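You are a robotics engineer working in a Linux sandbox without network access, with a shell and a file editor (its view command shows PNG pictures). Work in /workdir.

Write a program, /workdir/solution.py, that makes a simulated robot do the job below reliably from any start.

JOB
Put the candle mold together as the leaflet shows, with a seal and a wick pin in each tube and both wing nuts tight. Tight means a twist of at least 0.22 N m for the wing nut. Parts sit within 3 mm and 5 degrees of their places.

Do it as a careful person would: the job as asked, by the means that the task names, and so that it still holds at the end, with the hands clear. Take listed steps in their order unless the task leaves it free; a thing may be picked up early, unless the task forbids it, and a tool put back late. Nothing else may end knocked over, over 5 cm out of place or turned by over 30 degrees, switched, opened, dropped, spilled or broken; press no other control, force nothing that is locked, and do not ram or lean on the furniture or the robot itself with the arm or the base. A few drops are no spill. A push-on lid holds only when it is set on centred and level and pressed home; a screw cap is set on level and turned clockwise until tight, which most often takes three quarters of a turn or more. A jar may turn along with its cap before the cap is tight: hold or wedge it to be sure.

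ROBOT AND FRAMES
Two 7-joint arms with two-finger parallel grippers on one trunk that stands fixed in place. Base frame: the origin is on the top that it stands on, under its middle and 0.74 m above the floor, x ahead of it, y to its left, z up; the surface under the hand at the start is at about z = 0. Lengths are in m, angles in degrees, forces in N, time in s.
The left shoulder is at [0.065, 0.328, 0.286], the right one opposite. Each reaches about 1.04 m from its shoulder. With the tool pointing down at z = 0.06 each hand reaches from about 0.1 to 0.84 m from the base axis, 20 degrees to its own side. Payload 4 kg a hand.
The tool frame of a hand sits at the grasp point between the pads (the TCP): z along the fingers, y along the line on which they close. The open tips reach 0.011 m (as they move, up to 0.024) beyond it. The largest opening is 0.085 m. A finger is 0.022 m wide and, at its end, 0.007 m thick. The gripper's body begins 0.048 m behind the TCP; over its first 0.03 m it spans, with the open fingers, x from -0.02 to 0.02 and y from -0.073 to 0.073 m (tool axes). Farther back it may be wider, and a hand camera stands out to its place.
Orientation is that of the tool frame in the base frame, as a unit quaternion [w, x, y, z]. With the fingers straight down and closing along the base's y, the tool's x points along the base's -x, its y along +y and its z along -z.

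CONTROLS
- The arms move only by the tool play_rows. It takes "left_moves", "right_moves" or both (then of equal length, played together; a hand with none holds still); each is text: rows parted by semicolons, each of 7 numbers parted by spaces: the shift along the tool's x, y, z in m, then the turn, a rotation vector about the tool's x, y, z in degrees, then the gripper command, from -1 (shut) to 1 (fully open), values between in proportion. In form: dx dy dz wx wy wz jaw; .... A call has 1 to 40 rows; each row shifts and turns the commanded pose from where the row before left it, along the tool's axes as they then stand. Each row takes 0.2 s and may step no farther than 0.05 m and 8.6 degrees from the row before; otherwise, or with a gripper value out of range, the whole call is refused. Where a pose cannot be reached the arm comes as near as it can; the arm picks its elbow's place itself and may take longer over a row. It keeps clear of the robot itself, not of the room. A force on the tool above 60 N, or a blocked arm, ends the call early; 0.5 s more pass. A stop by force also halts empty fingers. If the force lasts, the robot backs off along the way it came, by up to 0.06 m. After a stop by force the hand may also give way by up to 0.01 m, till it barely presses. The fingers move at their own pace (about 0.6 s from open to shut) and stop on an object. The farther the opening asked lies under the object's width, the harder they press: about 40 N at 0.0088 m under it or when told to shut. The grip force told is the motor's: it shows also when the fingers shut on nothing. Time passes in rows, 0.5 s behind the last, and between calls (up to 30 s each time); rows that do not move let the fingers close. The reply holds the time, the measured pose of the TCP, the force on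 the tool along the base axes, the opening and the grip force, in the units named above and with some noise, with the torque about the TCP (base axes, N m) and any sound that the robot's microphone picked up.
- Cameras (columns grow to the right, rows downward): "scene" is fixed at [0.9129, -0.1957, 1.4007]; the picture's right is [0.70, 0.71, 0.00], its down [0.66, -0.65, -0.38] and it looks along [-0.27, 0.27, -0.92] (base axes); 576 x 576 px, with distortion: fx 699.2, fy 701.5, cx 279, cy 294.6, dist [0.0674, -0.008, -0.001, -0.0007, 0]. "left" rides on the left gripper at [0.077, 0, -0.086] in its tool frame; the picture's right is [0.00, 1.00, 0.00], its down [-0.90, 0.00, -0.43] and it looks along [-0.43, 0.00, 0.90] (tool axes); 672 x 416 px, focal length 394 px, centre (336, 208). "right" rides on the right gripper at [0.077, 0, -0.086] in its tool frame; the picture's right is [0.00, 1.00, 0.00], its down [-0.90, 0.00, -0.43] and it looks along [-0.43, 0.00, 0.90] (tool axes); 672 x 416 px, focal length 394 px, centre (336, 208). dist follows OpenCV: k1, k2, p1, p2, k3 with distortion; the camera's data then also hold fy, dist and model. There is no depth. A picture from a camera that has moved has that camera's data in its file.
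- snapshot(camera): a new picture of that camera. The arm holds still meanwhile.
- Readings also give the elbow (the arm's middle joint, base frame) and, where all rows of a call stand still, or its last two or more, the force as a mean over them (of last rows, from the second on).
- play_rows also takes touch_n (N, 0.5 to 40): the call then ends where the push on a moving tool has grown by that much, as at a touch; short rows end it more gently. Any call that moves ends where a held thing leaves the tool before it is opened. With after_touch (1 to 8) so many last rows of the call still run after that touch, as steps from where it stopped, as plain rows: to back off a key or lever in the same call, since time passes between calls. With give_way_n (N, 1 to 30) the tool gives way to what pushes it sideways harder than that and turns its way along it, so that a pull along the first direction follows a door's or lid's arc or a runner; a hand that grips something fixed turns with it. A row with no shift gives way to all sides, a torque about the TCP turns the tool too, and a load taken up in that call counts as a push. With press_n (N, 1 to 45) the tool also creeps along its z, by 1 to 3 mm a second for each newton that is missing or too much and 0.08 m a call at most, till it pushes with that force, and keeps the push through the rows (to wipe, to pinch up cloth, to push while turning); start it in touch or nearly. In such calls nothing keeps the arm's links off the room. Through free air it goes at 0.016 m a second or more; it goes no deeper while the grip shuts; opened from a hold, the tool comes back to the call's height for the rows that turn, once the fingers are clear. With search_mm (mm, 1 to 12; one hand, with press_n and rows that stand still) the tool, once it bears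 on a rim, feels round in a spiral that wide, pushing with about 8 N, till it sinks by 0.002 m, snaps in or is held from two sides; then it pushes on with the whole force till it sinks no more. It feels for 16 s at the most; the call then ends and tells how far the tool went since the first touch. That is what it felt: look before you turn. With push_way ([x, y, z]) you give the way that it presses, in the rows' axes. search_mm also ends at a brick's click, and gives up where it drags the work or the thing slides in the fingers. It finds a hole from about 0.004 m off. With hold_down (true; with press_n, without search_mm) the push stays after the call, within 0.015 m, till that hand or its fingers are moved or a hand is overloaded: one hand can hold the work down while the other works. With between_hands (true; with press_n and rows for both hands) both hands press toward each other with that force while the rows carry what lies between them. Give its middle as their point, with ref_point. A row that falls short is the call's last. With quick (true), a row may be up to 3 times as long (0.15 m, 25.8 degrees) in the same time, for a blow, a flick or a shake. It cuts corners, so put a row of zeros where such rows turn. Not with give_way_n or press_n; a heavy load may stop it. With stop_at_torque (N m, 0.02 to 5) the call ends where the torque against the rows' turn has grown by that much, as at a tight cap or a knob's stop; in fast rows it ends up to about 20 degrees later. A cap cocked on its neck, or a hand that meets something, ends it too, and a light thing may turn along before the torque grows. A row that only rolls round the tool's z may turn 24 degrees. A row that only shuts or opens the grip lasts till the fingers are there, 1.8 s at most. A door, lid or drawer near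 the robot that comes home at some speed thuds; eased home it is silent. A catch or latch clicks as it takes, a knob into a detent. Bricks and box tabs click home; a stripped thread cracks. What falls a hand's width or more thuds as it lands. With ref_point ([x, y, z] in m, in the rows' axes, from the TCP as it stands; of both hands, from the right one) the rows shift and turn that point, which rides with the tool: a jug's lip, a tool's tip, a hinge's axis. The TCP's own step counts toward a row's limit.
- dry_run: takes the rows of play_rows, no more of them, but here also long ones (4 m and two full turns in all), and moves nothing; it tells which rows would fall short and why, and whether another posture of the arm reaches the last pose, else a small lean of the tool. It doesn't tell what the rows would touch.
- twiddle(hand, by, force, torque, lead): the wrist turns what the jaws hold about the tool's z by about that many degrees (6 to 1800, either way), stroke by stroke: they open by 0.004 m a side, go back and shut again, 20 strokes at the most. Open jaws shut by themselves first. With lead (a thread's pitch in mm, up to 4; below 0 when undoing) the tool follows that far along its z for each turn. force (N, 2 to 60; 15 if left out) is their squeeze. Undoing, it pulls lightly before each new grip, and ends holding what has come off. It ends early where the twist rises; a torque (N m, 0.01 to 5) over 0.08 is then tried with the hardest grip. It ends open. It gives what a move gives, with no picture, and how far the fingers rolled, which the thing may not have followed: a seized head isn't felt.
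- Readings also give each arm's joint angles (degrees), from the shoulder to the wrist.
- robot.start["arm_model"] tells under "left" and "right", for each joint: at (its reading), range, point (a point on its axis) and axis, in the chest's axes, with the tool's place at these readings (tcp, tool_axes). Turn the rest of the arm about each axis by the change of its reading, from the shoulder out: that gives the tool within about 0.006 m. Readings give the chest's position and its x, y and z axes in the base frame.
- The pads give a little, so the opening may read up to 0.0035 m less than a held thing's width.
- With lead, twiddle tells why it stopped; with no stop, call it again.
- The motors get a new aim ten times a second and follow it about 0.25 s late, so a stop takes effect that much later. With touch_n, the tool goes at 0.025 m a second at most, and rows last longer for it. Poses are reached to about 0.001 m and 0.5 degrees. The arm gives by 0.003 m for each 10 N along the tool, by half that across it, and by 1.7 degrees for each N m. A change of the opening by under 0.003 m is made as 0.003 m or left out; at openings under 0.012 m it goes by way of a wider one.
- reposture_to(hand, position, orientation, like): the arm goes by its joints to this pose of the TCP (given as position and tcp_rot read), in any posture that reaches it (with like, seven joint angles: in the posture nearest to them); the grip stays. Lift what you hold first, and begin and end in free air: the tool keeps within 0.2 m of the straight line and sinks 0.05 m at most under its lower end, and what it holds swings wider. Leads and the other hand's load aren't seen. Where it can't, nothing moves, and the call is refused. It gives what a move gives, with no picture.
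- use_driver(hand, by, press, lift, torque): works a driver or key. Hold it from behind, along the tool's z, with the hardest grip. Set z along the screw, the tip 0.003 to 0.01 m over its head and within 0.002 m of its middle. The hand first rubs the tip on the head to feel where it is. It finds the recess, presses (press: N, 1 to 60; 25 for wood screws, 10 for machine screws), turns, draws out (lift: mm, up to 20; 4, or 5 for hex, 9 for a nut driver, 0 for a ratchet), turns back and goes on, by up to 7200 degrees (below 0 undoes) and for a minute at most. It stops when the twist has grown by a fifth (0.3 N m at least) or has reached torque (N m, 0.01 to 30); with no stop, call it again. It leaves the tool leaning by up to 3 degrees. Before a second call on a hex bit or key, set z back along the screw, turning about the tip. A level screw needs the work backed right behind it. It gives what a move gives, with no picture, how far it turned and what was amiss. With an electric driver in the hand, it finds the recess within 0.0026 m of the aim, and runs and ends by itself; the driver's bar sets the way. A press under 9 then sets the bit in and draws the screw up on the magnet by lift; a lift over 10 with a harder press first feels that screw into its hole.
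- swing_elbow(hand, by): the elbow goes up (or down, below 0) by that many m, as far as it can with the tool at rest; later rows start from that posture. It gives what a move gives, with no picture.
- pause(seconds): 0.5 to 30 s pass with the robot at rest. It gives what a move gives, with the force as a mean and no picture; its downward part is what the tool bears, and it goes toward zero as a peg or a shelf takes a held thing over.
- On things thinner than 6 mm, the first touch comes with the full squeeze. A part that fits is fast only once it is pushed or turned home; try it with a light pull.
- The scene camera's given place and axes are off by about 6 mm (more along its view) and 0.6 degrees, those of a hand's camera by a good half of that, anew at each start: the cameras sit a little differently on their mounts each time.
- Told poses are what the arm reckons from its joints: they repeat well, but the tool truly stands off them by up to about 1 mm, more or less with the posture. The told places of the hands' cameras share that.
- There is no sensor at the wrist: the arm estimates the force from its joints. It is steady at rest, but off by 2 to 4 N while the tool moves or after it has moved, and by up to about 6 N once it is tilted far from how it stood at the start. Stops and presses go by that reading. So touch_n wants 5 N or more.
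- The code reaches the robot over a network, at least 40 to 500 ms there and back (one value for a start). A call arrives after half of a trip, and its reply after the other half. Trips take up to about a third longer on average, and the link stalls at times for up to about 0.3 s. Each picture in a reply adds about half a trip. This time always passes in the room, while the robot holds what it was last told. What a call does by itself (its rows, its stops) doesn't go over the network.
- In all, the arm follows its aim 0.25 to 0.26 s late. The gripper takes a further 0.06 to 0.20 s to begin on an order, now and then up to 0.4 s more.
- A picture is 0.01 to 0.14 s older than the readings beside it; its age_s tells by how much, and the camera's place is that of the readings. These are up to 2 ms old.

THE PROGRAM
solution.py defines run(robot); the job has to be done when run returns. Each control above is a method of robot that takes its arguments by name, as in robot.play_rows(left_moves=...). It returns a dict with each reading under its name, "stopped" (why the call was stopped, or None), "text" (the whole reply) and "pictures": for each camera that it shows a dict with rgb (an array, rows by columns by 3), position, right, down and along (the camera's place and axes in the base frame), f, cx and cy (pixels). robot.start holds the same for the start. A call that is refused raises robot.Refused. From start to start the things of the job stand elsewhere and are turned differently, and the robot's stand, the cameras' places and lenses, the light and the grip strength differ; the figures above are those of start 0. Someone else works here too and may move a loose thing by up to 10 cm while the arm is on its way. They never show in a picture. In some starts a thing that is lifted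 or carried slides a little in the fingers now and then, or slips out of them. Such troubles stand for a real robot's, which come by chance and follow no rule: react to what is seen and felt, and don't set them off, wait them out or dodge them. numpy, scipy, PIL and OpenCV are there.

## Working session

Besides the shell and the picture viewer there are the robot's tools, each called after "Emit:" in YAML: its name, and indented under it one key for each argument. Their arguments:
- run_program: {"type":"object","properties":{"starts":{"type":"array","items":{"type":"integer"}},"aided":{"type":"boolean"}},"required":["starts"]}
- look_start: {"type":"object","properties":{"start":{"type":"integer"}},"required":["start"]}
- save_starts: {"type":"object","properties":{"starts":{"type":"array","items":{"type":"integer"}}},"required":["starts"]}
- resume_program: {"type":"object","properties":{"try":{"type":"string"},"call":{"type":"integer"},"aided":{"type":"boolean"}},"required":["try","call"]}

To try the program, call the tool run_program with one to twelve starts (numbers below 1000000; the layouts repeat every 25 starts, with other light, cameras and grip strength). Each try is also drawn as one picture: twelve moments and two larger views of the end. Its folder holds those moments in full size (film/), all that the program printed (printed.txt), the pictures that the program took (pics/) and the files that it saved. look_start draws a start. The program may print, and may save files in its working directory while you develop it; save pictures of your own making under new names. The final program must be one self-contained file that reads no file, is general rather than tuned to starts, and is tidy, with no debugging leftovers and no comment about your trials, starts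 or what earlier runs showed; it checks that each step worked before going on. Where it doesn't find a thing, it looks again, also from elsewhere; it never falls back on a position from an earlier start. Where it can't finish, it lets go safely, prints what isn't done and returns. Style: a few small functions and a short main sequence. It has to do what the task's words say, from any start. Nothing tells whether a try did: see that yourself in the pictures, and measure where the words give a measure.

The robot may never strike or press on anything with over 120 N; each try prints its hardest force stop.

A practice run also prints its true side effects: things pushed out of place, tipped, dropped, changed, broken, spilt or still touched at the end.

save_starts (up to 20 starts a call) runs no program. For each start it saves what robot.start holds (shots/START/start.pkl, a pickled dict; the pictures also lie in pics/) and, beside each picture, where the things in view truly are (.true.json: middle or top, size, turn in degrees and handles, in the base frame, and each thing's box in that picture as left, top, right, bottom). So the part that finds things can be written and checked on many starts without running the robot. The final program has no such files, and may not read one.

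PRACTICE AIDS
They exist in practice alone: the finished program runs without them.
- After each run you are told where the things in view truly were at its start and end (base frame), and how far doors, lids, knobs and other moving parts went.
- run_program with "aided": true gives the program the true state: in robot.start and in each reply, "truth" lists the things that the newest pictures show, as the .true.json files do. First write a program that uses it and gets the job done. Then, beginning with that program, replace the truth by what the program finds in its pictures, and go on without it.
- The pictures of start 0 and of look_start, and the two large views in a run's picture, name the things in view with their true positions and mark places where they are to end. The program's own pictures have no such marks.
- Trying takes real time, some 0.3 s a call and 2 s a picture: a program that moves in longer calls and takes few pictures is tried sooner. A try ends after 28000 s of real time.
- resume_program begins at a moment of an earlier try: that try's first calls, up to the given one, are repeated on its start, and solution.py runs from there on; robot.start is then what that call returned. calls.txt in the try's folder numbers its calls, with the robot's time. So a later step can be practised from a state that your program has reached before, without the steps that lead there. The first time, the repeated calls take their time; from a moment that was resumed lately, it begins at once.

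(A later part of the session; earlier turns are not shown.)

```bash
cd /workdir; ls; cmp solution.py bak/final_2.py && echo same; wc -l solution.py; ls tries 2>/dev/null | tail -15
```

```text
bak
dev
pics
runs
shots
solution.py
src
start0
tmp
same
1747 solution.py
```

```bash
cd /workdir; ls -lt runs | head -20; ls runs/* -d | tail -3; d=$(ls -d runs/*043* | head -1); ls -la $d | head -30; grep -rIl "UTC" runs 2>/dev/null | head
```

```text
total 508
drwxr-xr-x 4 agent agent 4096 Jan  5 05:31 043_start223
drwxr-xr-x 4 agent agent 4096 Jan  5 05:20 043_start207
drwxr-xr-x 4 agent agent 4096 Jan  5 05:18 043_start219
drwxr-xr-x 4 agent agent 4096 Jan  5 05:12 043_start217
drwxr-xr-x 4 agent agent 4096 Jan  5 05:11 043_start214
drwxr-xr-x 4 agent agent 4096 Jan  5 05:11 043_start209
drwxr-xr-x 4 agent agent 4096 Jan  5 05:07 043_start215
drwxr-xr-x 4 agent agent 4096 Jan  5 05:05 043_start222
drwxr-xr-x 4 agent agent 4096 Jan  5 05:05 043_start213
drwxr-xr-x 4 agent agent 4096 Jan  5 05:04 043_start221
drwxr-xr-x 4 agent agent 4096 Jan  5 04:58 043_start216
drwxr-xr-x 4 agent agent 4096 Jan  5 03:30 043_start218
drwxr-xr-x 4 agent agent 4096 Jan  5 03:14 042_start207
drwxr-xr-x 4 agent agent 4096 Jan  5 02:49 042_start202
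drwxr-xr-x 4 agent agent 4096 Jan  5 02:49 042_start208
drwxr-xr-x 4 agent agent 4096 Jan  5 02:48 042_start203
drwxr-xr-x 4 agent agent 4096 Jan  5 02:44 042_start204
drwxr-xr-x 4 agent agent 4096 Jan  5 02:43 042_start210
drwxr-xr-x 4 agent agent 4096 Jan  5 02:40 042_start211
runs/043_start221
runs/043_start222
runs/043_start223
total 1356
drwxr-xr-x   4 agent agent    4096 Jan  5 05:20 .
drwxr-xr-x 129 agent agent    4096 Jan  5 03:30 ..
-rw-r--r--   1 agent agent   22291 Jan  1  1970 calls.txt
drwxr-xr-x   2 agent agent    4096 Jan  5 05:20 film
-rw-r--r--   1 agent agent 1244013 Jan  1  1970 film.png
drwxr-xr-x   2 agent agent   20480 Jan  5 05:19 pics
-rw-r--r--   1 agent agent     102 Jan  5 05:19 printed.txt
-rw-r--r--   1 agent agent   81809 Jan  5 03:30 solution.py
runs/030_start40/solution.py
```

```bash
cd /workdir; export PYTHONPATH=dev:tmp:$PYTHONPATH; python tmp/lint.py; grep -n "^def \|^class \|    def " solution.py | tail -80; sed -n '/^def check_pins/,/^def run/p' solution.py; sed -n '/^def run/,$p' solution.py
```

```text
unused ['run'] ['run', '__post_init__']
confirm False
confirm False
   travel [array([-29. ,  -9.5, 166.7]), None]
   lower [array([-29. ,  -9.5, 166.7])]
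   jaws [0.0146]
   move [array([-29. ,   2.9, 167.1])]
   lift [0.035]
confirm True
confirm False
confirm False
confirm False
confirm False
confirm False
confirm False
945:    def floor(self, shape):
950:    def sockets(self):
954:    def having(self, shape, placed):
957:    def place_of(self, part):
962:    def use(self, arm):
968:    def tour(self, arm, targets, count, distance):
975:    def close_views(self, target, first=None):
982:    def find_board(self):
996:    def calibrate(self, arm, views):
998:        def seen_in(view):
1010:    def move_base(self, base):
1017:    def hide_fitted(self, view):
1024:    def get_bearings(self):
1040:    def follow_base(self, views):
1051:    def look_again(self):
1058:    def overview(self, arm, size):
1061:    def survey(self, views):
1069:    def recognise(self, views):
1082:    def inspect(self, part, views, tilt=10):
1097:class Hold:
1109:    def grip(self, spin, lean, slide, depth):
1114:    def grips(self):
1121:    def has(self, opening):
1136:def under(nut, height):
1142:def across_wings(nut, aslant=True):
1150:def rough_holds(nut):
1157:class Stance:
1165:class Plan:
1175:def alike(shape, frame):
1181:def stances(arm, frames, hold, grip, ground, play=-0.4 * MM):
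1195:def easiest(options):
1199:def best_plan(bench, part, hold, ends=None):
1212:def plan_seating(bench, part, goal):
1220:def free_spots(bench, part):
1229:def tipped(shape, frame, tilt):
1237:def on_free_spots(bench, part, rests, step=30):
1245:def plan_shifting(bench, part, hold, poses):
1247:    def ends(arm, grip, ground):
1258:def plan_standing(bench, part):
1270:def against_board(bench, seal):
1278:def plan_laying(bench, part):
1304:class Way:
1316:def skim_floor(arm, width):
1323:def grasp(bench, plan):
1343:def check_load(arm):
1361:def bring(bench, arm, frame):
1367:def let_go(arm, gap):
1375:def set_down(arm, stance):
1383:def offset_of_mold(bench, view, shape, goal):
1398:def insert(bench, arm, goal):
1413:def slip_over_pin(bench, arm, goal):
1419:def is_home(shape, frame, goal):
1424:def sits(views, part, goal):
1433:def confirm(bench, part, goal, arm=None):
1440:def plan_touching(bench, part, hold):
1448:def rub(arm, radius):
1454:def press_home(bench, seal):
1476:def push_upright(bench, pin, lean):
1495:def straighten(bench, pin):
1513:def rolls(degrees, step, sink=0.0):
1518:def roll_back(arm, quarters):
1524:def has_nut_on_finger(arm):
1529:def shed_nut(bench, arm, nut):
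1544:def start_thread(arm):
1557:def stroke(arm, centre, most=180):
1574:def resists(arm):
1579:def run_down(arm):
1588:def screw_tight(arm):
1600:def tighten(bench, nut):
1615:def choose(bench, parts, goal):
1624:def take(bench, parts, goal):
1642:def seat(bench, plan):
1657:def take_stock(bench, shape, place):
1669:def install(bench, shape, place):
1679:def put_back(bench, arm):
1688:def back_off(bench):
1702:def persist(step, bench, *things):
1714:def assemble(bench):
1725:def check_pins(bench):
1733:def run(robot):
def check_pins(bench):
    """Goes round the pins until none needs a push, since one that was just pushed may still creep."""
    for _ in range(7):
        if all([persist(straighten, bench, pin) for pin in bench.having(PIN, placed=True)]):
            return
    raise Trouble("a wick pin does not stay upright")


def run(robot):
def run_down(arm):
    """Turns a started nut down until it nearly meets its washer."""
    centre, left = arm.pose[:3, 3].copy(), 5 * 360
    while left > 10:
        left -= stroke(arm, centre, left)
        if arm.stopped or resists(arm):
            break


def screw_tight(arm):
    """Turns the held nut until it twice resists with a firm twist."""
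    centre = arm.pose[:3, 3].copy()
    for _ in range(24):
        stroke(arm, centre)
        if resists(arm):
            arm.play(rolls(20, 3) + [STILL], stop_at_torque=TIGHT)
            if resists(arm):
                return
    raise Trouble("the wing nut does not get tight")


def tighten(bench, nut):
    """Screws a nut tight and makes sure that it has come all the way down."""
    goal = bench.place_of(nut)
    confirm(bench, nut, goal)
    plan = plan_touching(bench, nut, HOLDS[NUT])
    grasp(bench, plan)
    screw_tight(plan.arm)
    let_go(plan.arm, max(plan.end.gap, plan.arm.opening + 0.01))
    confirm(bench, nut, goal)
    if nut.frame[2, 3] > goal[2, 3] + 3.5 * MM:
        raise Trouble("the wing nut is not down on its washer")


# ---------------------------------------------------------------- the job

def choose(bench, parts, goal):
    """A plan for one of the parts, and whether it leads straight to the goal."""
    for detour, planner in enumerate((partial(plan_seating, goal=goal), plan_standing, plan_laying)):
        plan = easiest(planner(bench, part) for part in parts)
        if plan:
            return plan, not detour
    raise Trouble("no loose part of this kind is in sight and within reach")


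def take(bench, parts, goal):
    """Takes one of the parts so that it can go to the goal, after setting it down in a better pose where need be."""
    plan, _ = choose(bench, parts, goal)
    part, shape = plan.part, plan.part.shape
    for _ in range(5):
        bench.inspect(part, bench.close_views(carry(part.frame, shape.solids[0].mean(axis=0)), plan.arm))
        plan, direct = choose(bench, [part], goal)
        grasp(bench, plan)
        if direct:
            return plan
        bring(bench, plan.arm, plan.end.frame)
        set_down(plan.arm, plan.end)
        if plan.hold.rough and angle_between(plan.arm.pose[:3, 2], -Z) < 20:
            shed_nut(bench, plan.arm, part)
        part.frame = at_rest(shape, part.frame, bench.floor(shape))
    raise Trouble(f"the {shape.name} does not come to lie so that it can be fitted")


def seat(bench, plan):
    """Takes the held part to its place and leaves it there."""
    arm, shape, goal = plan.arm, plan.part.shape, plan.end.frame
    if shape is NUT:
        goal = turned(goal, Z, 140 - arm.polar(goal @ plan.grip)[5], goal[:3, 3])
    bring(bench, arm, goal)
    check_load(arm)
    if shape is TUBE:
        slip_over_pin(bench, arm, goal)
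    insert(bench, arm, goal)
    if shape is NUT:
        run_down(arm)
    let_go(arm, plan.end.gap)


def take_stock(bench, shape, place):
    """Looks at everything anew; a part that has got to this place counts as placed unless it sits askew."""
    goal = bench.base @ pose(place)
    frame = fit_in_place(bench.close_views(carry(goal, Z * shape.height)), shape, goal)
    there = [] if frame is None else [Part(shape, frame, placed=True)]
    bench.parts = [part for part in bench.parts if part.placed] + there
    bench.look_again()
    for part in there:
        part.frame, part.placed = frame, is_home(shape, frame, bench.base @ pose(place))
    return any(part.placed for part in there)


def install(bench, shape, place):
    """Brings one part of this shape to a place in the mold; one that lies on that place goes first."""
    if bench.in_doubt and take_stock(bench, shape, place):
        return
    goal, loose = bench.base @ pose(place), bench.having(shape, placed=False)
    plan = take(bench, [part for part in loose if apart(part.middle, goal[:3, 3]) < 0.025] or loose, goal)
    seat(bench, plan)
    confirm(bench, plan.part, goal, plan.arm)


def put_back(bench, arm):
    """Returns the held part to where it came from; where the hand cannot make up for a slip, it goes as it came."""
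    plan = arm.plan
    if not any(stances(arm, [plan.start.frame], plan.hold, inverse(arm.grip), bench.ground(), 4 * MM)):
        arm.grip = inverse(plan.grip)
    bring(bench, arm, plan.start.frame)
    set_down(arm, plan.start)


def back_off(bench):
    """Frees the hands after trouble; a loose part that is still held is put back first."""
    for arm in bench.arms:
        with suppress(Trouble):
            arm.jaws(max(arm.gap - 4 * MM, 0.0) if arm.load else arm.gap)
            if arm.load and not arm.load.placed and arm.plan.hold.has(arm.opening):
                put_back(bench, arm)
        arm.load = None
        with suppress(Trouble):
            arm.jaws(max(arm.gap, min(arm.opening + 0.01, OPEN)))
            arm.lift(np.clip(bench.ground().rise(carry(arm.pose, arm.cloud())), 0, 0.04))
    bench.in_doubt = True


def persist(step, bench, *things):
    """Tries a step again and again, with free hands each time."""
    for tries_left in reversed(range(8)):
        try:
            return step(bench, *things)
        except (Trouble, bench.robot.Refused) as trouble:
            back_off(bench)
            if not tries_left:
                raise
            print(f"Trying again: {trouble}.")


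def assemble(bench):
    """The leaflet's steps: each kind of part goes in, then its after-care follows."""
    after_care = {SEAL: [(press_home, SEAL)], TUBE: [(straighten, PIN)], NUT: [(tighten, NUT)] * 2}
    for shape, places in PLACES.items():
        for place in places:
            persist(install, bench, shape, place)
        for step, kind in after_care.get(shape, ()):
            for part in bench.having(kind, placed=True):
                persist(step, bench, part)


def check_pins(bench):
    """Goes round the pins until none needs a push, since one that was just pushed may still creep."""
    for _ in range(7):
        if all([persist(straighten, bench, pin) for pin in bench.having(PIN, placed=True)]):
            return
    raise Trouble("a wick pin does not stay upright")


def run(robot):
    bench = Bench(robot)
    try:
        for arm in bench.arms:
            arm.unwind()
        bench.get_bearings()
        assemble(bench)
        check_pins(bench)
        print("The mold is together and both wing nuts are tight.")
    except (Trouble, robot.Refused) as trouble:
        missing = {shape.name: count - len(bench.having(shape, placed=True)) for shape, count in KIT.items()}
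        print(f"Not finished: {trouble}.", *(f"Not fitted: {count} x {name}." for name, count in missing.items() if count))
    if bench.base is not None:
        with suppress(Trouble, robot.Refused):
            bench.use(None)
```

```bash
cd /workdir; sed -n '930,1096p;1419,1512p' solution.py
```

```text
            arm.obstacles = np.vstack([arm.obstacles, other.body(other.home())])
        self.base = self.leaflet = None
        self.parts = []
        self.in_doubt = False

    def ground(self, without=None):
        solids = [lathe((52, 0), (52, 90), at=foot[:2] / MM) for foot in (MAST[0], *(arm.shoulder for arm in self.arms))]
        solids += [carry(self.base, solid) for solid in (BOARD, STOOLS, *BASE.solids, *FITTINGS)]
        solids += [carry(self.leaflet, solid) for solid in LEAFLET]
        carried = [without] + [arm.load for arm in self.arms]
        return Ground(solids + [solid for part in self.parts if part not in carried for solid in part.solids])

    def meets_leaflet(self, points):
        return not Ground([carry(self.leaflet, solid) for solid in LEAFLET]).clearance(np.reshape(points, (-1, 3)))

    def floor(self, shape):
        """The height of what a thing of this shape may lie on, as a function of the place."""
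        pans = [part.solids[0] for part in self.parts if part.shape is PAN and part.placed and shape is not PAN]
        return partial(Ground([carry(self.base, solid) for solid in (BOARD, *BASE.solids)] + pans).heights, level=0)

    def sockets(self):
        """Where the foot of a standing pin can be."""
        return [*carry(self.base, HOLDERS), *(part.frame[:3, 3] for part in self.having(SEAL, placed=True))]

    def having(self, shape, placed):
        return [part for part in self.parts if part.shape is shape and part.placed == placed]

    def place_of(self, part):
        """The place in the mold that the part is nearest to."""
        goals = [self.base @ pose(place) for place in PLACES[part.shape]]
        return min(goals, key=lambda goal: apart(goal[:3, 3], part.middle))

    def use(self, arm):
        """Takes the other arm out of this one's way."""
        for other in self.arms:
            if other is not arm and np.linalg.norm((other.pose - other.home())[:3, 3]) > 0.02:
                other.travel(other.home(), self.ground())

    def tour(self, arm, targets, count, distance):
        self.use(arm)
        views = arm.tour(np.reshape(targets, (-1, 3)), count, distance, self.ground())
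        for view in views:
            view.hide(LEAFLET, self.leaflet)
        return views

    def close_views(self, target, first=None):
        """Two pictures of a place from near by, taken by this arm if it can."""
        for arm, distance in product(sorted(self.arms, key=lambda arm: arm is not first), (0.24, 0.32)):
            if arm.viewpoints(target, distance, self.ground()):
                return self.tour(arm, target, 2, distance)
        raise Trouble("no camera gets near enough")

    def find_board(self):
        """Finds the board and the leaflet roughly, with the scene camera."""
        for _ in range(3):
            picture = self.robot.snapshot(camera="scene")["pictures"]["scene"]
            view = View(picture, white_balance(picture))
            for score, base in sweep([view], BOARD_MARKS, pose([0.5, 0, 0.009]), (0.4, 0.5), 0.008, np.arange(0, 360, 3))[:1]:
                facing = pose([*base[:2, 3], 0]) @ turn(Z, heading(view.eye - base[:3, 3]) + 90)
                leaflets = sweep([view], LEAFLET_MARKS, facing, (0.45, 0.45), 0.007, np.arange(-110, 111, 3))
                if score > 1.5 and leaflets:
                    self.base, self.leaflet = base, leaflets[0][1]
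                    self.arms.sort(key=lambda arm: apart(arm.shoulder, base[:3, 3]))
                    return
        raise Trouble("the board with the mold's base is not to be seen")

    def calibrate(self, arm, views):
        """Finds how the arm's camera truly sits; returns the pose of the base as this arm then sees it."""
        def seen_in(view):
            return lambda n: view.frame @ inverse(view.frame @ nudge(n[:6])) @ self.base @ nudge([*n[6:9], 0, 0, n[9]])

        spread = [0.004] * 3 + [0.006] * 3 + [0.01, 0.01, 0.0005, 0.02]
        numbers, share = adjust([(view, BASE, seen_in(view)) for view in views], spread, 12)
        if share < 0.5:
            raise Trouble(f"the {arm.side} camera does not show the mold's base")
        arm.correction = arm.correction @ nudge(numbers[:6])
        for view in views:
            view.frame = view.told @ arm.correction
        return self.base @ nudge([*numbers[6:9], 0, 0, numbers[9]])

    def move_base(self, base):
        """Takes note of the base's pose; what is fitted to it goes along."""
        for part in self.parts:
            if part.placed:
                part.frame = base @ inverse(self.base) @ part.frame
        self.base = base

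    def hide_fitted(self, view):
        """The view with the tubes and the pan on the base hidden, so that what shows of the base can be judged alone."""
        view = copy(view)
        for part in self.having(TUBE, placed=True) + self.having(PAN, placed=True):
            view.hide(part.solids, np.eye(4), margin=1)
        return view

    def get_bearings(self):
        """Finds the base exactly, calibrates both hand cameras on it and finds the parts."""
        self.find_board()
        if self.meets_leaflet(carry(self.base, part_cloud(BASE))):
            raise Trouble("the leaflet lies over the mold")
        (near, far), rough = self.arms, self.base
        far_views, views = (self.tour(arm, carry(self.base, 0.012 * Z), 5, 0.32) for arm in (far, near))
        for _, base in sweep(views, BOARD_MARKS, self.base, (0.05, 0.05), 0.004, np.arange(-6, 7))[:1]:
            self.base = base
        self.base = self.calibrate(near, views)
        self.leaflet = self.base @ inverse(rough) @ self.leaflet
        views += self.overview(near, 1.0)
        self.base = self.calibrate(near, views)
        self.calibrate(far, far_views)
        self.survey(views)

    def follow_base(self, views):
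        """Finds the base again, where it was or where it has been shifted to."""
        known = self.base
        for _, guess in [(0, known)] + sweep(views, BOARD_MARKS, known, (0.12, 0.12), 0.004, np.arange(-15, 16))[:1]:
            self.move_base(guess)
            base, share = locate([*map(self.hide_fitted, views)], BASE, guess, (5, 5, 0), (0, 0, 2), 10)
            if share > 0.4:
                return self.move_base(base)
        self.move_base(known)
        raise Trouble("the mold's base is not to be seen")

    def look_again(self):
        """Finds the base and the loose parts anew."""
        views = self.overview(self.arms[0], 1.0)
        self.follow_base(views)
        self.survey(views)
        self.in_doubt = False

    def overview(self, arm, size):
        return self.tour(arm, carry(self.base, patch((-470, 470), (-250, 160), 10, 9, 4) * size), 14, 0.41 * size)

    def survey(self, views):
        """Finds all loose parts; while any is missing, it looks from more sides and farther out."""
        for arm, size in ((self.arms[1], 1.0), (self.arms[0], 1.3), (self.arms[1], 1.3), (None, 0)):
            self.recognise(views)
            if len(self.parts) == sum(KIT.values()) or arm is None:
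                return
            views = views + self.overview(arm, size)

    def recognise(self, views):
        self.parts = [part for part in self.parts if part.placed]
        centre = self.base @ pose([0, -0.04, 0])
        for shape, count in KIT.items():
            known = self.having(shape, placed=True)
            if len(known) < count:
                for frame in sightings(views, shape, centre, (0.64, 0.38), self.floor(shape), self.sockets()):
                    part = Part(shape, frame)
                    is_new = all(np.linalg.norm(part.middle - other.middle) > 0.022 for other in known)
                    if len(known) < count and is_new and not self.meets_leaflet(part.middle):
                        known.append(part)
                        self.parts.append(part)

    def inspect(self, part, views, tilt=10):
        """Brings a part's pose up to date."""
        shape, floor, sockets = part.shape, self.floor(part.shape), self.sockets()
        guesses = [part.frame]
        if len(views) > 1:
            guesses += sightings(views, shape, pose([*part.middle[:2], 0]), (0.035, 0.035), floor, sockets)[:1]
        frame, share = first_good([refit(views, shape, guess, floor, sockets, tilt) for guess in guesses])
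        if share < SEEN:
            raise Trouble(f"the {part.shape.name} is not where it was")
        part.frame = frame


# ---------------------------------------------------------------- choosing how to take a part

@dataclass(eq=False)
def is_home(shape, frame, goal):
    return (apart(frame[:3, 3], goal[:3, 3]) < 3 * MM and abs(frame[2, 3] - goal[2, 3]) < WAYS[shape].home * MM
            and (shape is PIN or angle_between(frame[:3, 2], Z) < 5))


def sits(views, part, goal):
    """Whether the pictures show the part in this place; if so, it counts as placed."""
    frame = fit_in_place(views, part.shape, goal)
    if frame is not None and is_home(part.shape, frame, goal):
        part.frame, part.placed = frame, True
        return True
    return False


def confirm(bench, part, goal, arm=None):
    """Makes sure that the part sits in its place: at a glance from where the arm stands, else from two sides."""
    top = carry(goal, Z * part.shape.height)
    if not (arm and sits([arm.look()], part, goal) or sits(bench.close_views(top), part, goal)):
        raise Trouble(f"the {part.shape.name} is not to be seen in its place")


def plan_touching(bench, part, hold):
    plan = best_plan(bench, part, hold)
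    if plan is None:
        raise Trouble(f"no hand gets at the {part.shape.name}")
    bench.use(plan.arm)
    return plan


def rub(arm, radius):
    """Presses down while circling about where the tool stands."""
    circles = [shifted(arm.pose, carry(turn(Z, 30 * k), X * radius * min(k / 8, 1, (32 - k) / 8))) for k in range(1, 33)]
    arm.play(arm.rows(circles) + [STILL] * 3, press_n=12, push_way=(-Z @ arm.pose[:3, :3]).tolist())


def press_home(bench, seal):
    """Works a seal down into its cup with the shut finger tips; under that push they read a little lower than they are."""
    seal.frame = bench.place_of(seal)
    plan = plan_touching(bench, seal, FINGER_TIPS)
    arm, tool = plan.arm, plan.start.frame @ plan.grip
    arm.gap = 0.0
    arm.travel(tool, bench.ground())
    arm.lower(shifted(tool, 0.02 * Z))
    for radius in (3, 4.5, 4.5, 4.5):
        arm.move(shifted(tool, 0.008 * Z))
        arm.feel(shifted(tool, -0.01 * Z), pace=0.002)
        rub(arm, radius * MM)
        height = carry(arm.pose, hand_cloud(0.0))[:, 2].min() - seal.frame[2, 3] - SEAL.height
        if height < -0.9 * MM:
            break
    arm.lift(0.045)
    arm.jaws(0.05)
    if height > MM:
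        raise Trouble("the seal does not go home")
    confirm(bench, seal, seal.frame, arm)


def push_upright(bench, pin, lean):
    """Takes a pin's head just past upright in loose fingers, which levers its foot to the middle of the seal."""
    above, head = carry(bench.place_of(pin), Z * (PIN.height + 0.017)), HOLDS[PIN].width * MM
    tools = [tool_pose(above, heading(lean) + side) for side in (-90, 90)]
    options = [(arm, tool) for arm in bench.arms for tool in sorted(tools, key=lambda tool: abs(arm.polar(tool)[5]))
               if arm.reaches(tool)]
    if not options:
        return None
    arm, tool = options[0]
    bench.use(arm)
    arm.gap = head + 8 * MM
    arm.travel(shifted(tool, lean), bench.ground())
    arm.lower(shifted(tool, lean))
    arm.jaws(head + 1.8 * MM)
    arm.move(shifted(tool, -unit(lean) * (2 * MM + (arm.opening - head) / 2)))
    arm.lift(0.035)
    return arm


def straighten(bench, pin):
    """Sets a pin upright; returns whether it already stood so."""
    upright, arm = bench.place_of(pin), None
    for pushes in range(4):
        confirm(bench, pin, upright, arm)
        lean = carry(pin.frame, Z * PIN.height) - carry(upright, Z * PIN.height)
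        if np.linalg.norm(lean) < 4.5 * MM:
            return pushes == 0
        arm = push_upright(bench, pin, lean)
    return False


# ---------------------------------------------------------------- the wing nuts

PITCH = 1.25 * MM
TIGHT = 0.4
```

```bash
cd /workdir; ls -t tmp | head -20; for r in 219 223; do cat runs/043_start$r/printed.txt; wc -l runs/043_start$r/calls.txt; tail -30 runs/043_start$r/calls.txt; ls runs/043_start$r/pics | tail -6; done; nproc
```

```text
q5.py
q4.py
q3.py
edit.py
q2.py
o.png
q.py
v.png
v2.png
lint.py
ex3.py
ex2.py
exp_pin.py
ex.py
pl2.py
leans.pkl
pl.py
ss.py
sg.py
u6.py
Trying again: the seal is not where it was.
Not finished: a wick pin does not stay upright.
1197 runs/043_start219/calls.txt
1168 2209.5 s snapshot
1169 2210.8 s play_rows
1170 2210.9 s snapshot
1171 2214.9 s play_rows
1172 2218.7 s play_rows
1173 2218.7 s snapshot
1174 2220.1 s play_rows
1175 2220.2 s snapshot
1176 2224.4 s play_rows
1177 2227.9 s play_rows
1178 2228.0 s snapshot
1179 2231.7 s play_rows
1180 2233.6 s play_rows
1181 2234.6 s play_rows
1182 2235.6 s play_rows
1183 2236.9 s play_rows
1184 2237.0 s snapshot
1185 2239.6 s play_rows
1186 2241.6 s play_rows
1187 2242.6 s play_rows
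1188 2243.5 s play_rows
1189 2244.8 s play_rows
1190 2244.9 s snapshot
1191 2248.8 s play_rows
1192 2250.6 s play_rows
1193 2251.6 s play_rows
1194 2252.6 s play_rows
1195 2253.9 s play_rows
1196 2253.9 s snapshot
1197 2259.6 s play_rows
990_left.json
990_left.png
992_left.json
992_left.png
995_left.json
995_left.png
Trying again: the wing nut is not where it was.
Not finished: a wick pin does not stay upright.
1315 runs/043_start223/calls.txt
1286 2315.2 s snapshot
1287 2319.4 s play_rows
1288 2321.2 s swing_elbow
1289 2323.2 s play_rows
1290 2324.2 s play_rows
1291 2325.2 s play_rows
1292 2326.6 s play_rows
1293 2326.7 s snapshot
1294 2328.8 s play_rows
1295 2328.9 s snapshot
1296 2332.2 s play_rows
1297 2332.3 s snapshot
1298 2333.9 s play_rows
1299 2334.0 s snapshot
1300 2337.4 s play_rows
1301 2337.5 s snapshot
1302 2339.1 s play_rows
1303 2341.0 s play_rows
1304 2342.0 s play_rows
1305 2343.0 s play_rows
1306 2344.4 s play_rows
1307 2344.5 s snapshot
1308 2349.0 s play_rows
1309 2350.0 s play_rows
1310 2351.9 s play_rows
1311 2353.1 s play_rows
1312 2354.1 s play_rows
1313 2355.5 s play_rows
1314 2355.6 s snapshot
1315 2362.3 s play_rows
990_left.json
990_left.png
996_left.json
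996_left.png
998_left.json
998_left.png
2
```

```bash
cd /workdir; for f in q2 q3 q4 q5; do echo "=== $f"; cat tmp/$f.py; done; ls dev
```

```text
=== q2
from q import *
import time
def standing_pin2(views, guess, sockets):
    head = carry(guess, PIN.solids[0].mean(axis=0))
    foot = min(sockets, key=lambda socket: apart(socket, head))
    out=[]
    for starts in ([[*head[:2], foot[2]], *(foot + lathe((6, 0), steps=6))], foot + lathe((15, 0), steps=10)):
        frame, share = best_fit(locate(views, PIN, pose(start), (4, 4, 0), 0, 12) for start in starts)
        out.append((np.round((frame[:2,3]-foot[:2])*1000,1),round(share,2)))
    return out
for foot in ([.452,.1605,.023],[.443,.103,.023]):
  foot=np.array(foot)
  for ns in ((349,),(358,),(360,363),(426,429),(897,904)):
    vs=[V('042_start209',n) for n in ns]; t=time.time()
    print(ns,standing_pin2(vs,pose(foot),[foot]),round(time.time()-t,2))
for x,y in ([.452,.1605],[.443,.103]):
  for ns in ((226,229),(255,),(360,363),(426,429)):
    vs=[V('042_start209',n) for n in ns]
    F,s=locate(vs,SEAL,pose([x,y,.023]),2,4,8); print(ns,np.round(F[:3,3]*1000,1),np.degrees(F[:2,2]).round(1),round(s,2))
=== q3
from q import *
import re,types
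st=pickle.load(open('shots/7/start.pkl','rb'))
def P(f): p=json.load(open(f+'.json')); p['rgb']=cv2.imread(f+'.png')[...,::-1]; return p
class R:
    start=st
    def snapshot(s,camera): return {'pictures':{camera:P(s.next())}}
r=R(); arm=Arm(r,'left'); arm.opening=arm.gap=.038
def score(run,f):
    arm.tint=white_balance(P(f'runs/{run}/pics/000_left')); r.next=lambda:f
    v=arm.look(); return round(float(evidence([v],'brass',carry(arm.pose, patch((-16, -2), (-15, 15), 20, 5, 11))).mean()),2)
print('hooked',[score('042_start207',f'runs/042_start207/pics/{n}_left') for n in (590,593,601,604,607,609,612,614,616,618,620,622,624)])
print('free',score('042_start207','runs/042_start207/pics/577_left'))
# close pictures of lying nuts (35 mm above) in other tries
for run in sorted(glob.glob('runs/042*')):
    run=run[5:]; out=[]
    for f in sorted(glob.glob(f'runs/{run}/pics/*_left.json')):
        n=int(os.path.basename(f).split('_')[0]); j=json.load(open(f))
        if 480<n<950 and j['position'][2]<.19: out.append((score(run,f[:-5]),round(angle_between(arm.pose[:3,2],-Z))))
    print(run,[o for o in out if o[0]>0],sum(o[1]<20 for o in out))
# pins
for foot in ([.452,.1605,.023],[.443,.103,.023]):
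  for ns in ((226,229),(360,363),(426,429),(897,904)):
    F=fit_in_place([V('042_start209',n) for n in ns],PIN,pose(foot)); print(ns,None if F is None else (np.round(F[:2,2]*136,1),is_home(PIN,F,pose(foot))))
# dry run of the wiping
sf=sorted(glob.glob('runs/038_start107/state_*.pkl'),key=lambda f:abs(int(re.findall(r'state_(\d+)',f)[0])-460))[0]; S=pickle.load(open(sf,'rb'))
b=Bench.__new__(Bench); b.base,b.leaflet,b.arms=S['base'],S['leaflet'],[arm]; b.parts=[Part({s.name:s for s in KIT}[n],f,p) for n,f,p in S['parts']]
nut=b.having(NUT,False)[0]; arm.pose=tool_pose([.503,-.05,.073],-50); seq=iter([1,1,1,1,0]); sol.has_nut_on_finger=lambda a:next(seq)
def play(rows,**o):
    for row in rows: arm.pose=arm.pose@nudge([*row[:3],*np.radians(row[3:])]); assert np.linalg.norm(row[:3])<.05 and np.linalg.norm(row[3:])<8.6
    print(len(rows),o.keys(),np.round(arm.pose[:3,3]*1000),round(angle_between(arm.pose[:3,2],-Z)))
arm.play=play; sol.shed_nut(b,arm,nut)
=== q4
from q import *
import types
def P(f): p=json.load(open(f+'.json')); p['rgb']=cv2.imread(f+'.png')[...,::-1]; return p
for run,c,yaw in (('043_start223',(.495,.104),38.4),('043_start219',(.440,.121),54.4)):
    ns=sorted(int(os.path.basename(f).split('_')[0]) for f in glob.glob(f'runs/{run}/pics/*_left.png'))
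    st=pickle.load(open('shots/7/start.pkl','rb'))
    class R:
        start=st
        def snapshot(s,camera): return {'pictures':{camera:P(f'runs/{run}/pics/{s.n:03d}_left')}}
    r=R(); arm=Arm(r,'left'); arm.tint=white_balance(P(f'runs/{run}/pics/000_left'))
    def look(n,w): r.n=n; arm.opening=w; return arm.look()
    b=Bench.__new__(Bench); b.base=pose([*c,.009])@turn(Z,yaw); b.parts=[]
    vs=[look(n,.085) for n in ns[1:20]]
    for _ in range(2): b.base=b.calibrate(arm,vs)
    print(run,'base',b.base[:3,3]*1000,heading(b.base[:3,0])); base0=b.base.copy()
    b.parts=[Part(s,b.base@pose(p),True) for s in (TUBE,PAN) for p in PLACES[s]]
    late=[look(n,.0146) for n in ns[-110:]]
    for k in (0,30,60,100):
        F,s=locate([b.hide_fitted(v) for v in late[k:k+8]],BASE,b.base,(5,5,0),(0,0,2),10); print(' late base',(F-base0)[:2,3]*1000,round(heading(F[:3,0])-heading(base0[:3,0]),2),round(s,2))
    ups=[base0@pose(p) for p in PLACES[PIN]]; seq=[[] for _ in ups]
    for n,m,v in zip(ns[-110:],ns[-111:],late):
        if n-m<6: continue
        tool=v.told@inverse(arm.mount); i=int(np.argmin([apart(tool[:3,3],u[:3,3]) for u in ups]))
        if apart(tool[:3,3],ups[i][:3,3])>.01: continue
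        F=fit_in_place([v],PIN,ups[i]); seq[i].append('%d t%s>%s'%(n,np.round((tool-ups[i])[:2,3]*1000).astype(int),None if F is None else np.round(F[:2,2]*136,1)))
    for i,s in enumerate(seq): print(' pin',i,' | '.join(s))
=== q5
from q import *
def P(f): p=json.load(open(f+'.json')); p['rgb']=cv2.imread(f+'.png')[...,::-1]; return p
st=pickle.load(open('shots/7/start.pkl','rb'))
RUNS={'042_start200':(.513,.191,52),'042_start201':(.450,.134,54),'042_start202':(.489,.079,34),'042_start203':(.473,.159,47),'042_start204':(.486,.081,36),'042_start205':(.472,.123,46),'042_start206':(.467,.114,39),'042_start208':(.415,.065,38),'042_start210':(.448,.09,53),'042_start211':(.514,.189,49),
'043_start207':(.433,.068,34),'043_start213':(.470,.163,52),'043_start214':(.471,.14,48),'043_start215':(.406,.098,44),'043_start216':(.448,.067,76),'043_start217':(.465,.128,43),'043_start219':(.44,.121,54),'043_start221':(.478,.121,42),'043_start222':(.46,.116,48),'043_start223':(.495,.104,38.4)}
for run,(x,y,yaw) in RUNS.items():
    ns=sorted(int(os.path.basename(f).split('_')[0]) for f in glob.glob(f'runs/{run}/pics/*_left.png'))
    class R:
        start=st
        def snapshot(s,camera): return {'pictures':{camera:P(f'runs/{run}/pics/{s.n:03d}_left')}}
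    r=R(); arm=Arm(r,'left'); arm.tint=white_balance(P(f'runs/{run}/pics/000_left'))
    def look(n,w): r.n=n; arm.opening=w; return arm.look()
    b=Bench.__new__(Bench); b.base=pose([x,y,.009])@turn(Z,yaw); b.parts=[]
    vs=[look(n,.085) for n in ns[1:20]]
    try:
        for _ in range(2): b.base=b.calibrate(arm,vs)
    except Trouble as e: print(run,e); continue
    base0=b.base.copy(); out=[]
    close=[n for n,m in zip(ns[1:],ns) if n-m<6]
    for sel in (close[-8:],close[-16:-8]):
        b.base=base0; b.parts=[Part(s,b.base@pose(p),True) for s in (TUBE,PAN) for p in PLACES[s]]
        b.follow_base([look(n,.0146) for n in sel]); out.append('%s %.2f'%(np.round((b.base-base0)[:2,3]*1000,1),heading(b.base[:3,0])-heading(base0[:3,0])))
    print(run,' | '.join(out),flush=True)
chaos.py
dv.py
ed.py
fake.py
h.py
mk.sh
p.sh
s.sh
tr.sh
truthB.py
v0.py
w.py
x0.py
x1.py
x2.py
x3.py
x4.py
x5.py
x6.py
```

View /workdir/runs/043_start223/film.png

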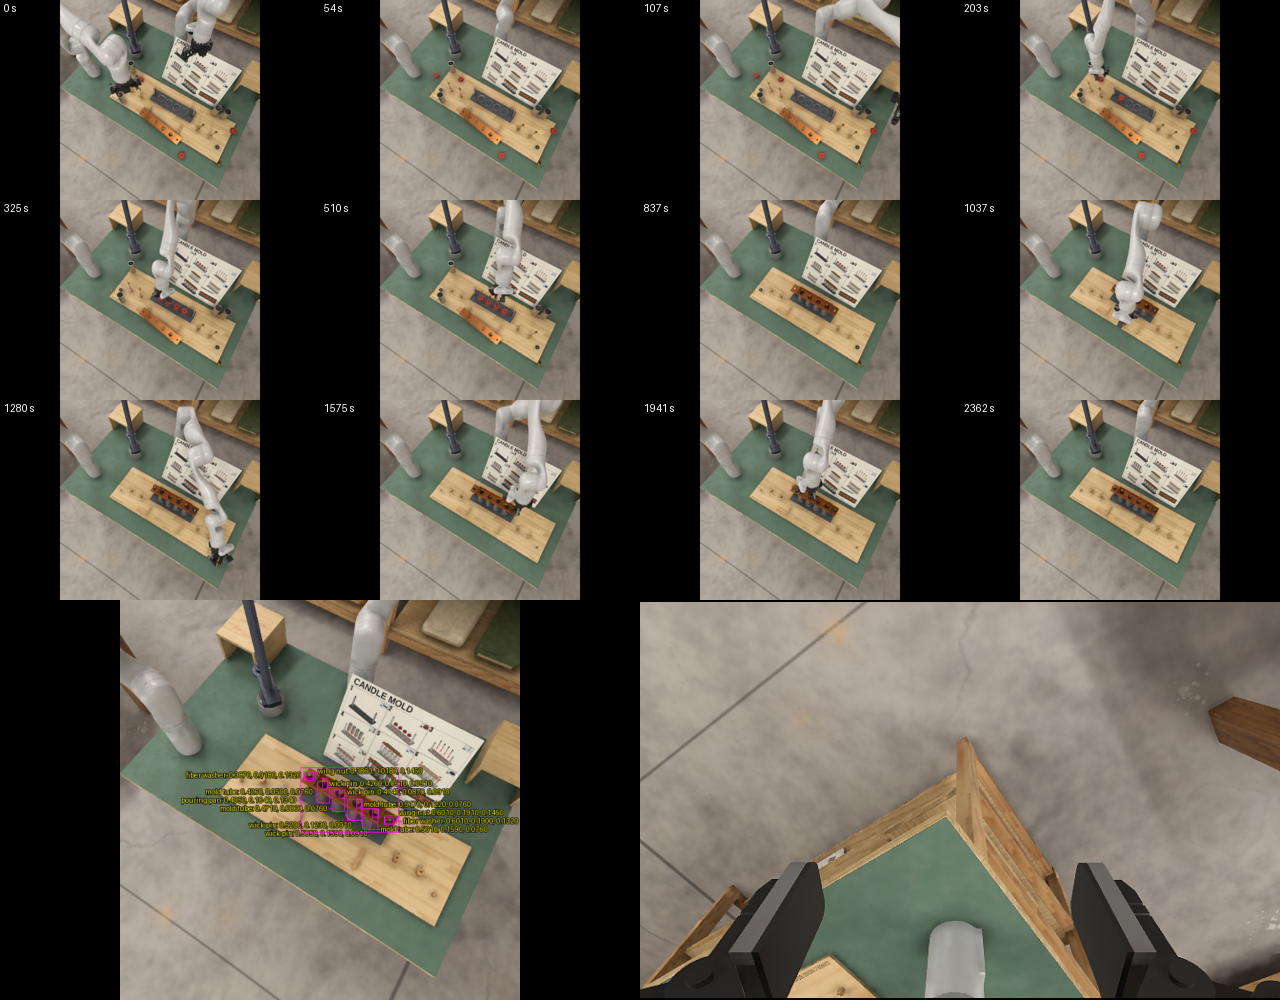

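```bash
cd /workdir; export PYTHONPATH=dev:tmp:$PYTHONPATH; cat tmp/q.py; time python tmp/q4.py; sed -n '/^def fit_in_place/,/^def /p' solution.py; sed -n '/^def standing_pin/,/^def /p' solution.py; grep -n "^PIN\b\|^SEAL\b\|^TUBE\b\|^PAN\b" -A4 solution.py
```

```text
from dv import *
def V(run,n,side='left'):
    f=f'runs/{run}/pics/{n:03d}_{side}'
    def P(f): p=json.load(open(f+'.json')); p['rgb']=cv2.imread(f+'.png')[...,::-1]; return p
    return View(P(f),white_balance(P(f'runs/{run}/pics/000_{side}')))
if __name__=='__main__':
    for n in (577,590,593,601,604,607,609,612,614,616,618,620,622,624,626,628,630,632):
        v=V('042_start207',n); print(n,v.masks['brass'][235:345,260:410].sum(),v.masks['brass'][280:345,260:410].sum(),end='; ')
    grid([label(cv2.imread(f'runs/042_start209/pics/{n}.png')[...,::-1].copy(),n) for n in ('214_right','222_right','226_left','229_left','247_left','255_left')],3)
043_start223 base [495.6997 104.0328   9.1711] 38.45738115235596
 late base [-0.9454 -0.0469] 0.4 0.94
 late base [-1.0099 -0.0009] 0.4 0.97
 late base [-1.1419  0.0603] 0.35 0.97
 late base [-0.9242  0.0815] 0.39 0.98
 pin 0 1044 t[ 2 -3]>[ 5.1 -0.9] | 1050 t[-1  1]>[-0.9  4.7] | 1056 t[ 2 -2]>[ 5.7 -0.7] | 1096 t[ 0 -3]>[ 5.3 -2.1] | 1102 t[-2  1]>[0.7 5.5] | 1108 t[ 1 -3]>[ 3.9 -4.3] | 1142 t[ 0 -3]>[ 0.2 -2.9] | 1207 t[-2  2]>[1.  5.3] | 1213 t[ 0 -3]>[ 4.2 -8. ] | 1220 t[0 3]>[0.7 2.8] | 1286 t[-2 -1]>[-2.7  1.4] | 1374 t[ 1 -3]>[ 4.7 -2.8] | 1381 t[-2  1]>[-1.3  2.7]
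 pin 1 1028 t[-3  1]>[-0.4  7.6] | 1034 t[ 1 -4]>[ 3.9 -2.1] | 1080 t[-2  1]>[-1.3  6.6] | 1086 t[ 2 -3]>[ 4.6 -1.8] | 1132 t[-2 -1]>[-1.7  3.9] | 1191 t[ 1 -4]>[ 4.9 -3.5] | 1197 t[-1  2]>[2.2 4.3] | 1270 t[-1 -2]>[ 2.  -4.3] | 1276 t[0 2]>[2.4 3.4] | 1335 t[-2 -1]>[ 1.9 -5.5] | 1341 t[0 3]>[3.3 2.8]
 pin 2 1018 t[ 3 -2]>[ 3.  -1.6] | 1175 t[-2 -1]>[-2.3  8. ] | 1181 t[ 2 -3]>[ 3.2 -3.2] | 1260 t[-2  1]>[1.  4.3] | 1312 t[-2 -1]>[ 0.3 -4.7] | 1319 t[1 3]>[4.8 3.3] | 1325 t[-1 -1]>[ 1.5 -4. ] | 1360 t[0 2]>[2.6 3.4]
 pin 3 990 t[3 2]>[ 6.6 -1.9] | 996 t[-2  1]>None | 1006 t[ 3 -2]>[ 2.5 -0.4] | 1152 t[-2  1]>[-1.1  6. ] | 1159 t[ 2 -3]>[ 6.4 -2. ] | 1165 t[-1  1]>[3.4 3. ] | 1230 t[-1  0]>[ 1.2 -7.2] | 1237 t[1 3]>[5.9 2.5] | 1243 t[-2  0]>[ 1.5 -7.1] | 1296 t[-1 -1]>[ 0.6 -7.1] | 1302 t[0 2]>[2.5 2.8]
043_start219 base [439.2163 120.9185   8.72  ] 54.28071105974419
 late base [ 0.479  -0.3375] -0.14 0.75
 late base [0.0523 0.0008] 0.04 0.98
 late base [-0.0675  0.0521] 0.12 0.95
 late base [-0.1167 -0.0022] 0.05 0.99
 pin 0 1031 t[ 1 -2]>[-1.6 -3. ] | 1137 t[3 1]>[2.8 2.3] | 1176 t[-2 -3]>[-8.2  1.1] | 1182 t[3 0]>[ 1.9 -0.5] | 1211 t[-1  3]>[-1.2  4.8] | 1217 t[ 0 -3]>[ 0.4 -4.5] | 1223 t[-1  3]>[0.7 3.9] | 1248 t[-2 -4]>[-9.8 -0.6] | 1254 t[3 1]>[ 2.6 -5.6] | 1260 t[-2  2]>[-0.9  4. ]
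 pin 1 1012 t[ 1 -2]>[-3.5 -7.6] | 1018 t[1 3]>[-2.6  3.1] | 1054 t[ 1 -2]>[-3.7 -5.1] | 1060 t[2 2]>[0.7 2.8] | 1066 t[ 1 -3]>[3.6 2.8] | 1105 t[ 2 -1]>[ 0.2 -3.8]
 pin 2 1001 t[-3  0]>[-3.2  0.4] | 1154 t[ 2 -2]>[-0.1 -4.8] | 1160 t[0 2]>[-3.2  2.8]
 pin 3 984 t[3 0]>[0.9 6.5] | 990 t[-1 -2]>[-2.3 -3. ] | 1089 t[2 0]>[ 2.4 -1.3]
def fit_in_place(views, shape, goal):
    """The pose of the part that the pictures show in this place of the mold; None if they show none."""
    if shape is PIN:
        fits = [standing_pin(views, goal, [goal[:3, 3]])]
        if fits[0][1] < SEEN and len(views) > 1:
            fits += [standing_pin(views, goal @ turn(axis, 7), [goal[:3, 3]]) for axis in lathe((1, 0), steps=10)]
    elif shape is NUT:
        fits = [best_fit(standing_nut(views, shifted(goal, Z * up * MM), (0.7, 0.7, 3)) for up in (0, 6))]
    else:
        fits = [first_good([locate(views, shape, shifted(goal, Z * up * MM), (2, 2, 1), 0.5, 6) for up in (0, 2.5)])]
        if fits[0][1] < 0.5 and len(views) > 1:
            fits += [locate(views, shape, turned(shifted(goal, 2 * MM * Z), axis, 8, goal[:3, 3]), 2, 4, 8)
                     for axis in lathe((1, 0), steps=8)]
    frame, share = first_good(fits)
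    return frame if share > (SEEN if shape in (PIN, NUT) else 0.47) else None


def sightings(views, shape, centre, spans, floor, sockets):
def standing_pin(views, guess, sockets):
    """The pose of a pin that leans in one of the sockets, from where its head is."""
    head = carry(guess, PIN.solids[0].mean(axis=0))
    foot = min(sockets, key=lambda socket: apart(socket, head))
    starts = [[*head[:2], foot[2]], *(foot + lathe((6, 0), steps=6))]
    frame, share = best_fit(locate(views, PIN, pose(start), (4, 4, 0), 0, 12) for start in starts)
    frame = pose(foot) @ aligning(Z, frame[:3, 3] - foot + Z * PIN.solids[0][:, 2].mean())
    spin = turn(Z, heading((inverse(frame) @ guess)[:3, 0]))
    return frame @ spin, share * (angle_between(frame[:3, 2], Z) < 10)


def standing_nut(views, guess, shift):
129:SEAL = Shape("seal", "red", [lathe((18.5, 0), (19.8, 1.5), (19.8, 3)), lathe((17.15, 3), (17.15, 14.6), (14.8, 17.5))],
130-             [(0, 0, 17.5, 4.4, 1, 1)])
131:PIN = Shape("wick pin", "brass", [lathe((6.2, 121.3), (6.4, 121.6), (6.4, 134.3), (4.8, 136))], trim=[lathe((1, 0), (2, 3), (2, 121.3))])
132-WHOLE_PIN = Shape("wick pin", "steel", PIN.solids + PIN.trim)
133:TUBE = Shape("tube", "steel", [lathe((20, 0), (20, 100))],
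134-             [(0, 0, z, r, way, hole) for z, way in ((0, -1), (100, 1)) for r, hole in ((20, -1), (17.8, 1))])
135:PAN = Shape("pan", "copper", [block((-155, 155), (-27, 27), (0, 3)), block((-116, 116), (-27, 27), (0, 15))],
136-            [(x, 0, 3, 13.5, 1, 1) for x in CUPS] + [(x, 0, 3, 4.7, 1, 1) for x in POSTS])
137-WASHER = Shape("washer", "dark", [lathe((11.6, 0), (12, 0.4), (12, 3.1), (11.6, 3.5))], [(0, 0, 3.5, 4.7, 1, 1), (0, 0, 0, 4.7, -1, 1)])
138-NUT = Shape("wing nut", "brass", [lathe((8.35, 0), (6.9, 11.1))] +
139-            [MM * np.array([(side * s, y, z) for s, z in WING for y in (-1.75, 1.75)]) for side in (-1, 1)],
real	0m13.772s
user	0m13.972s
sys	0m1.466s
```

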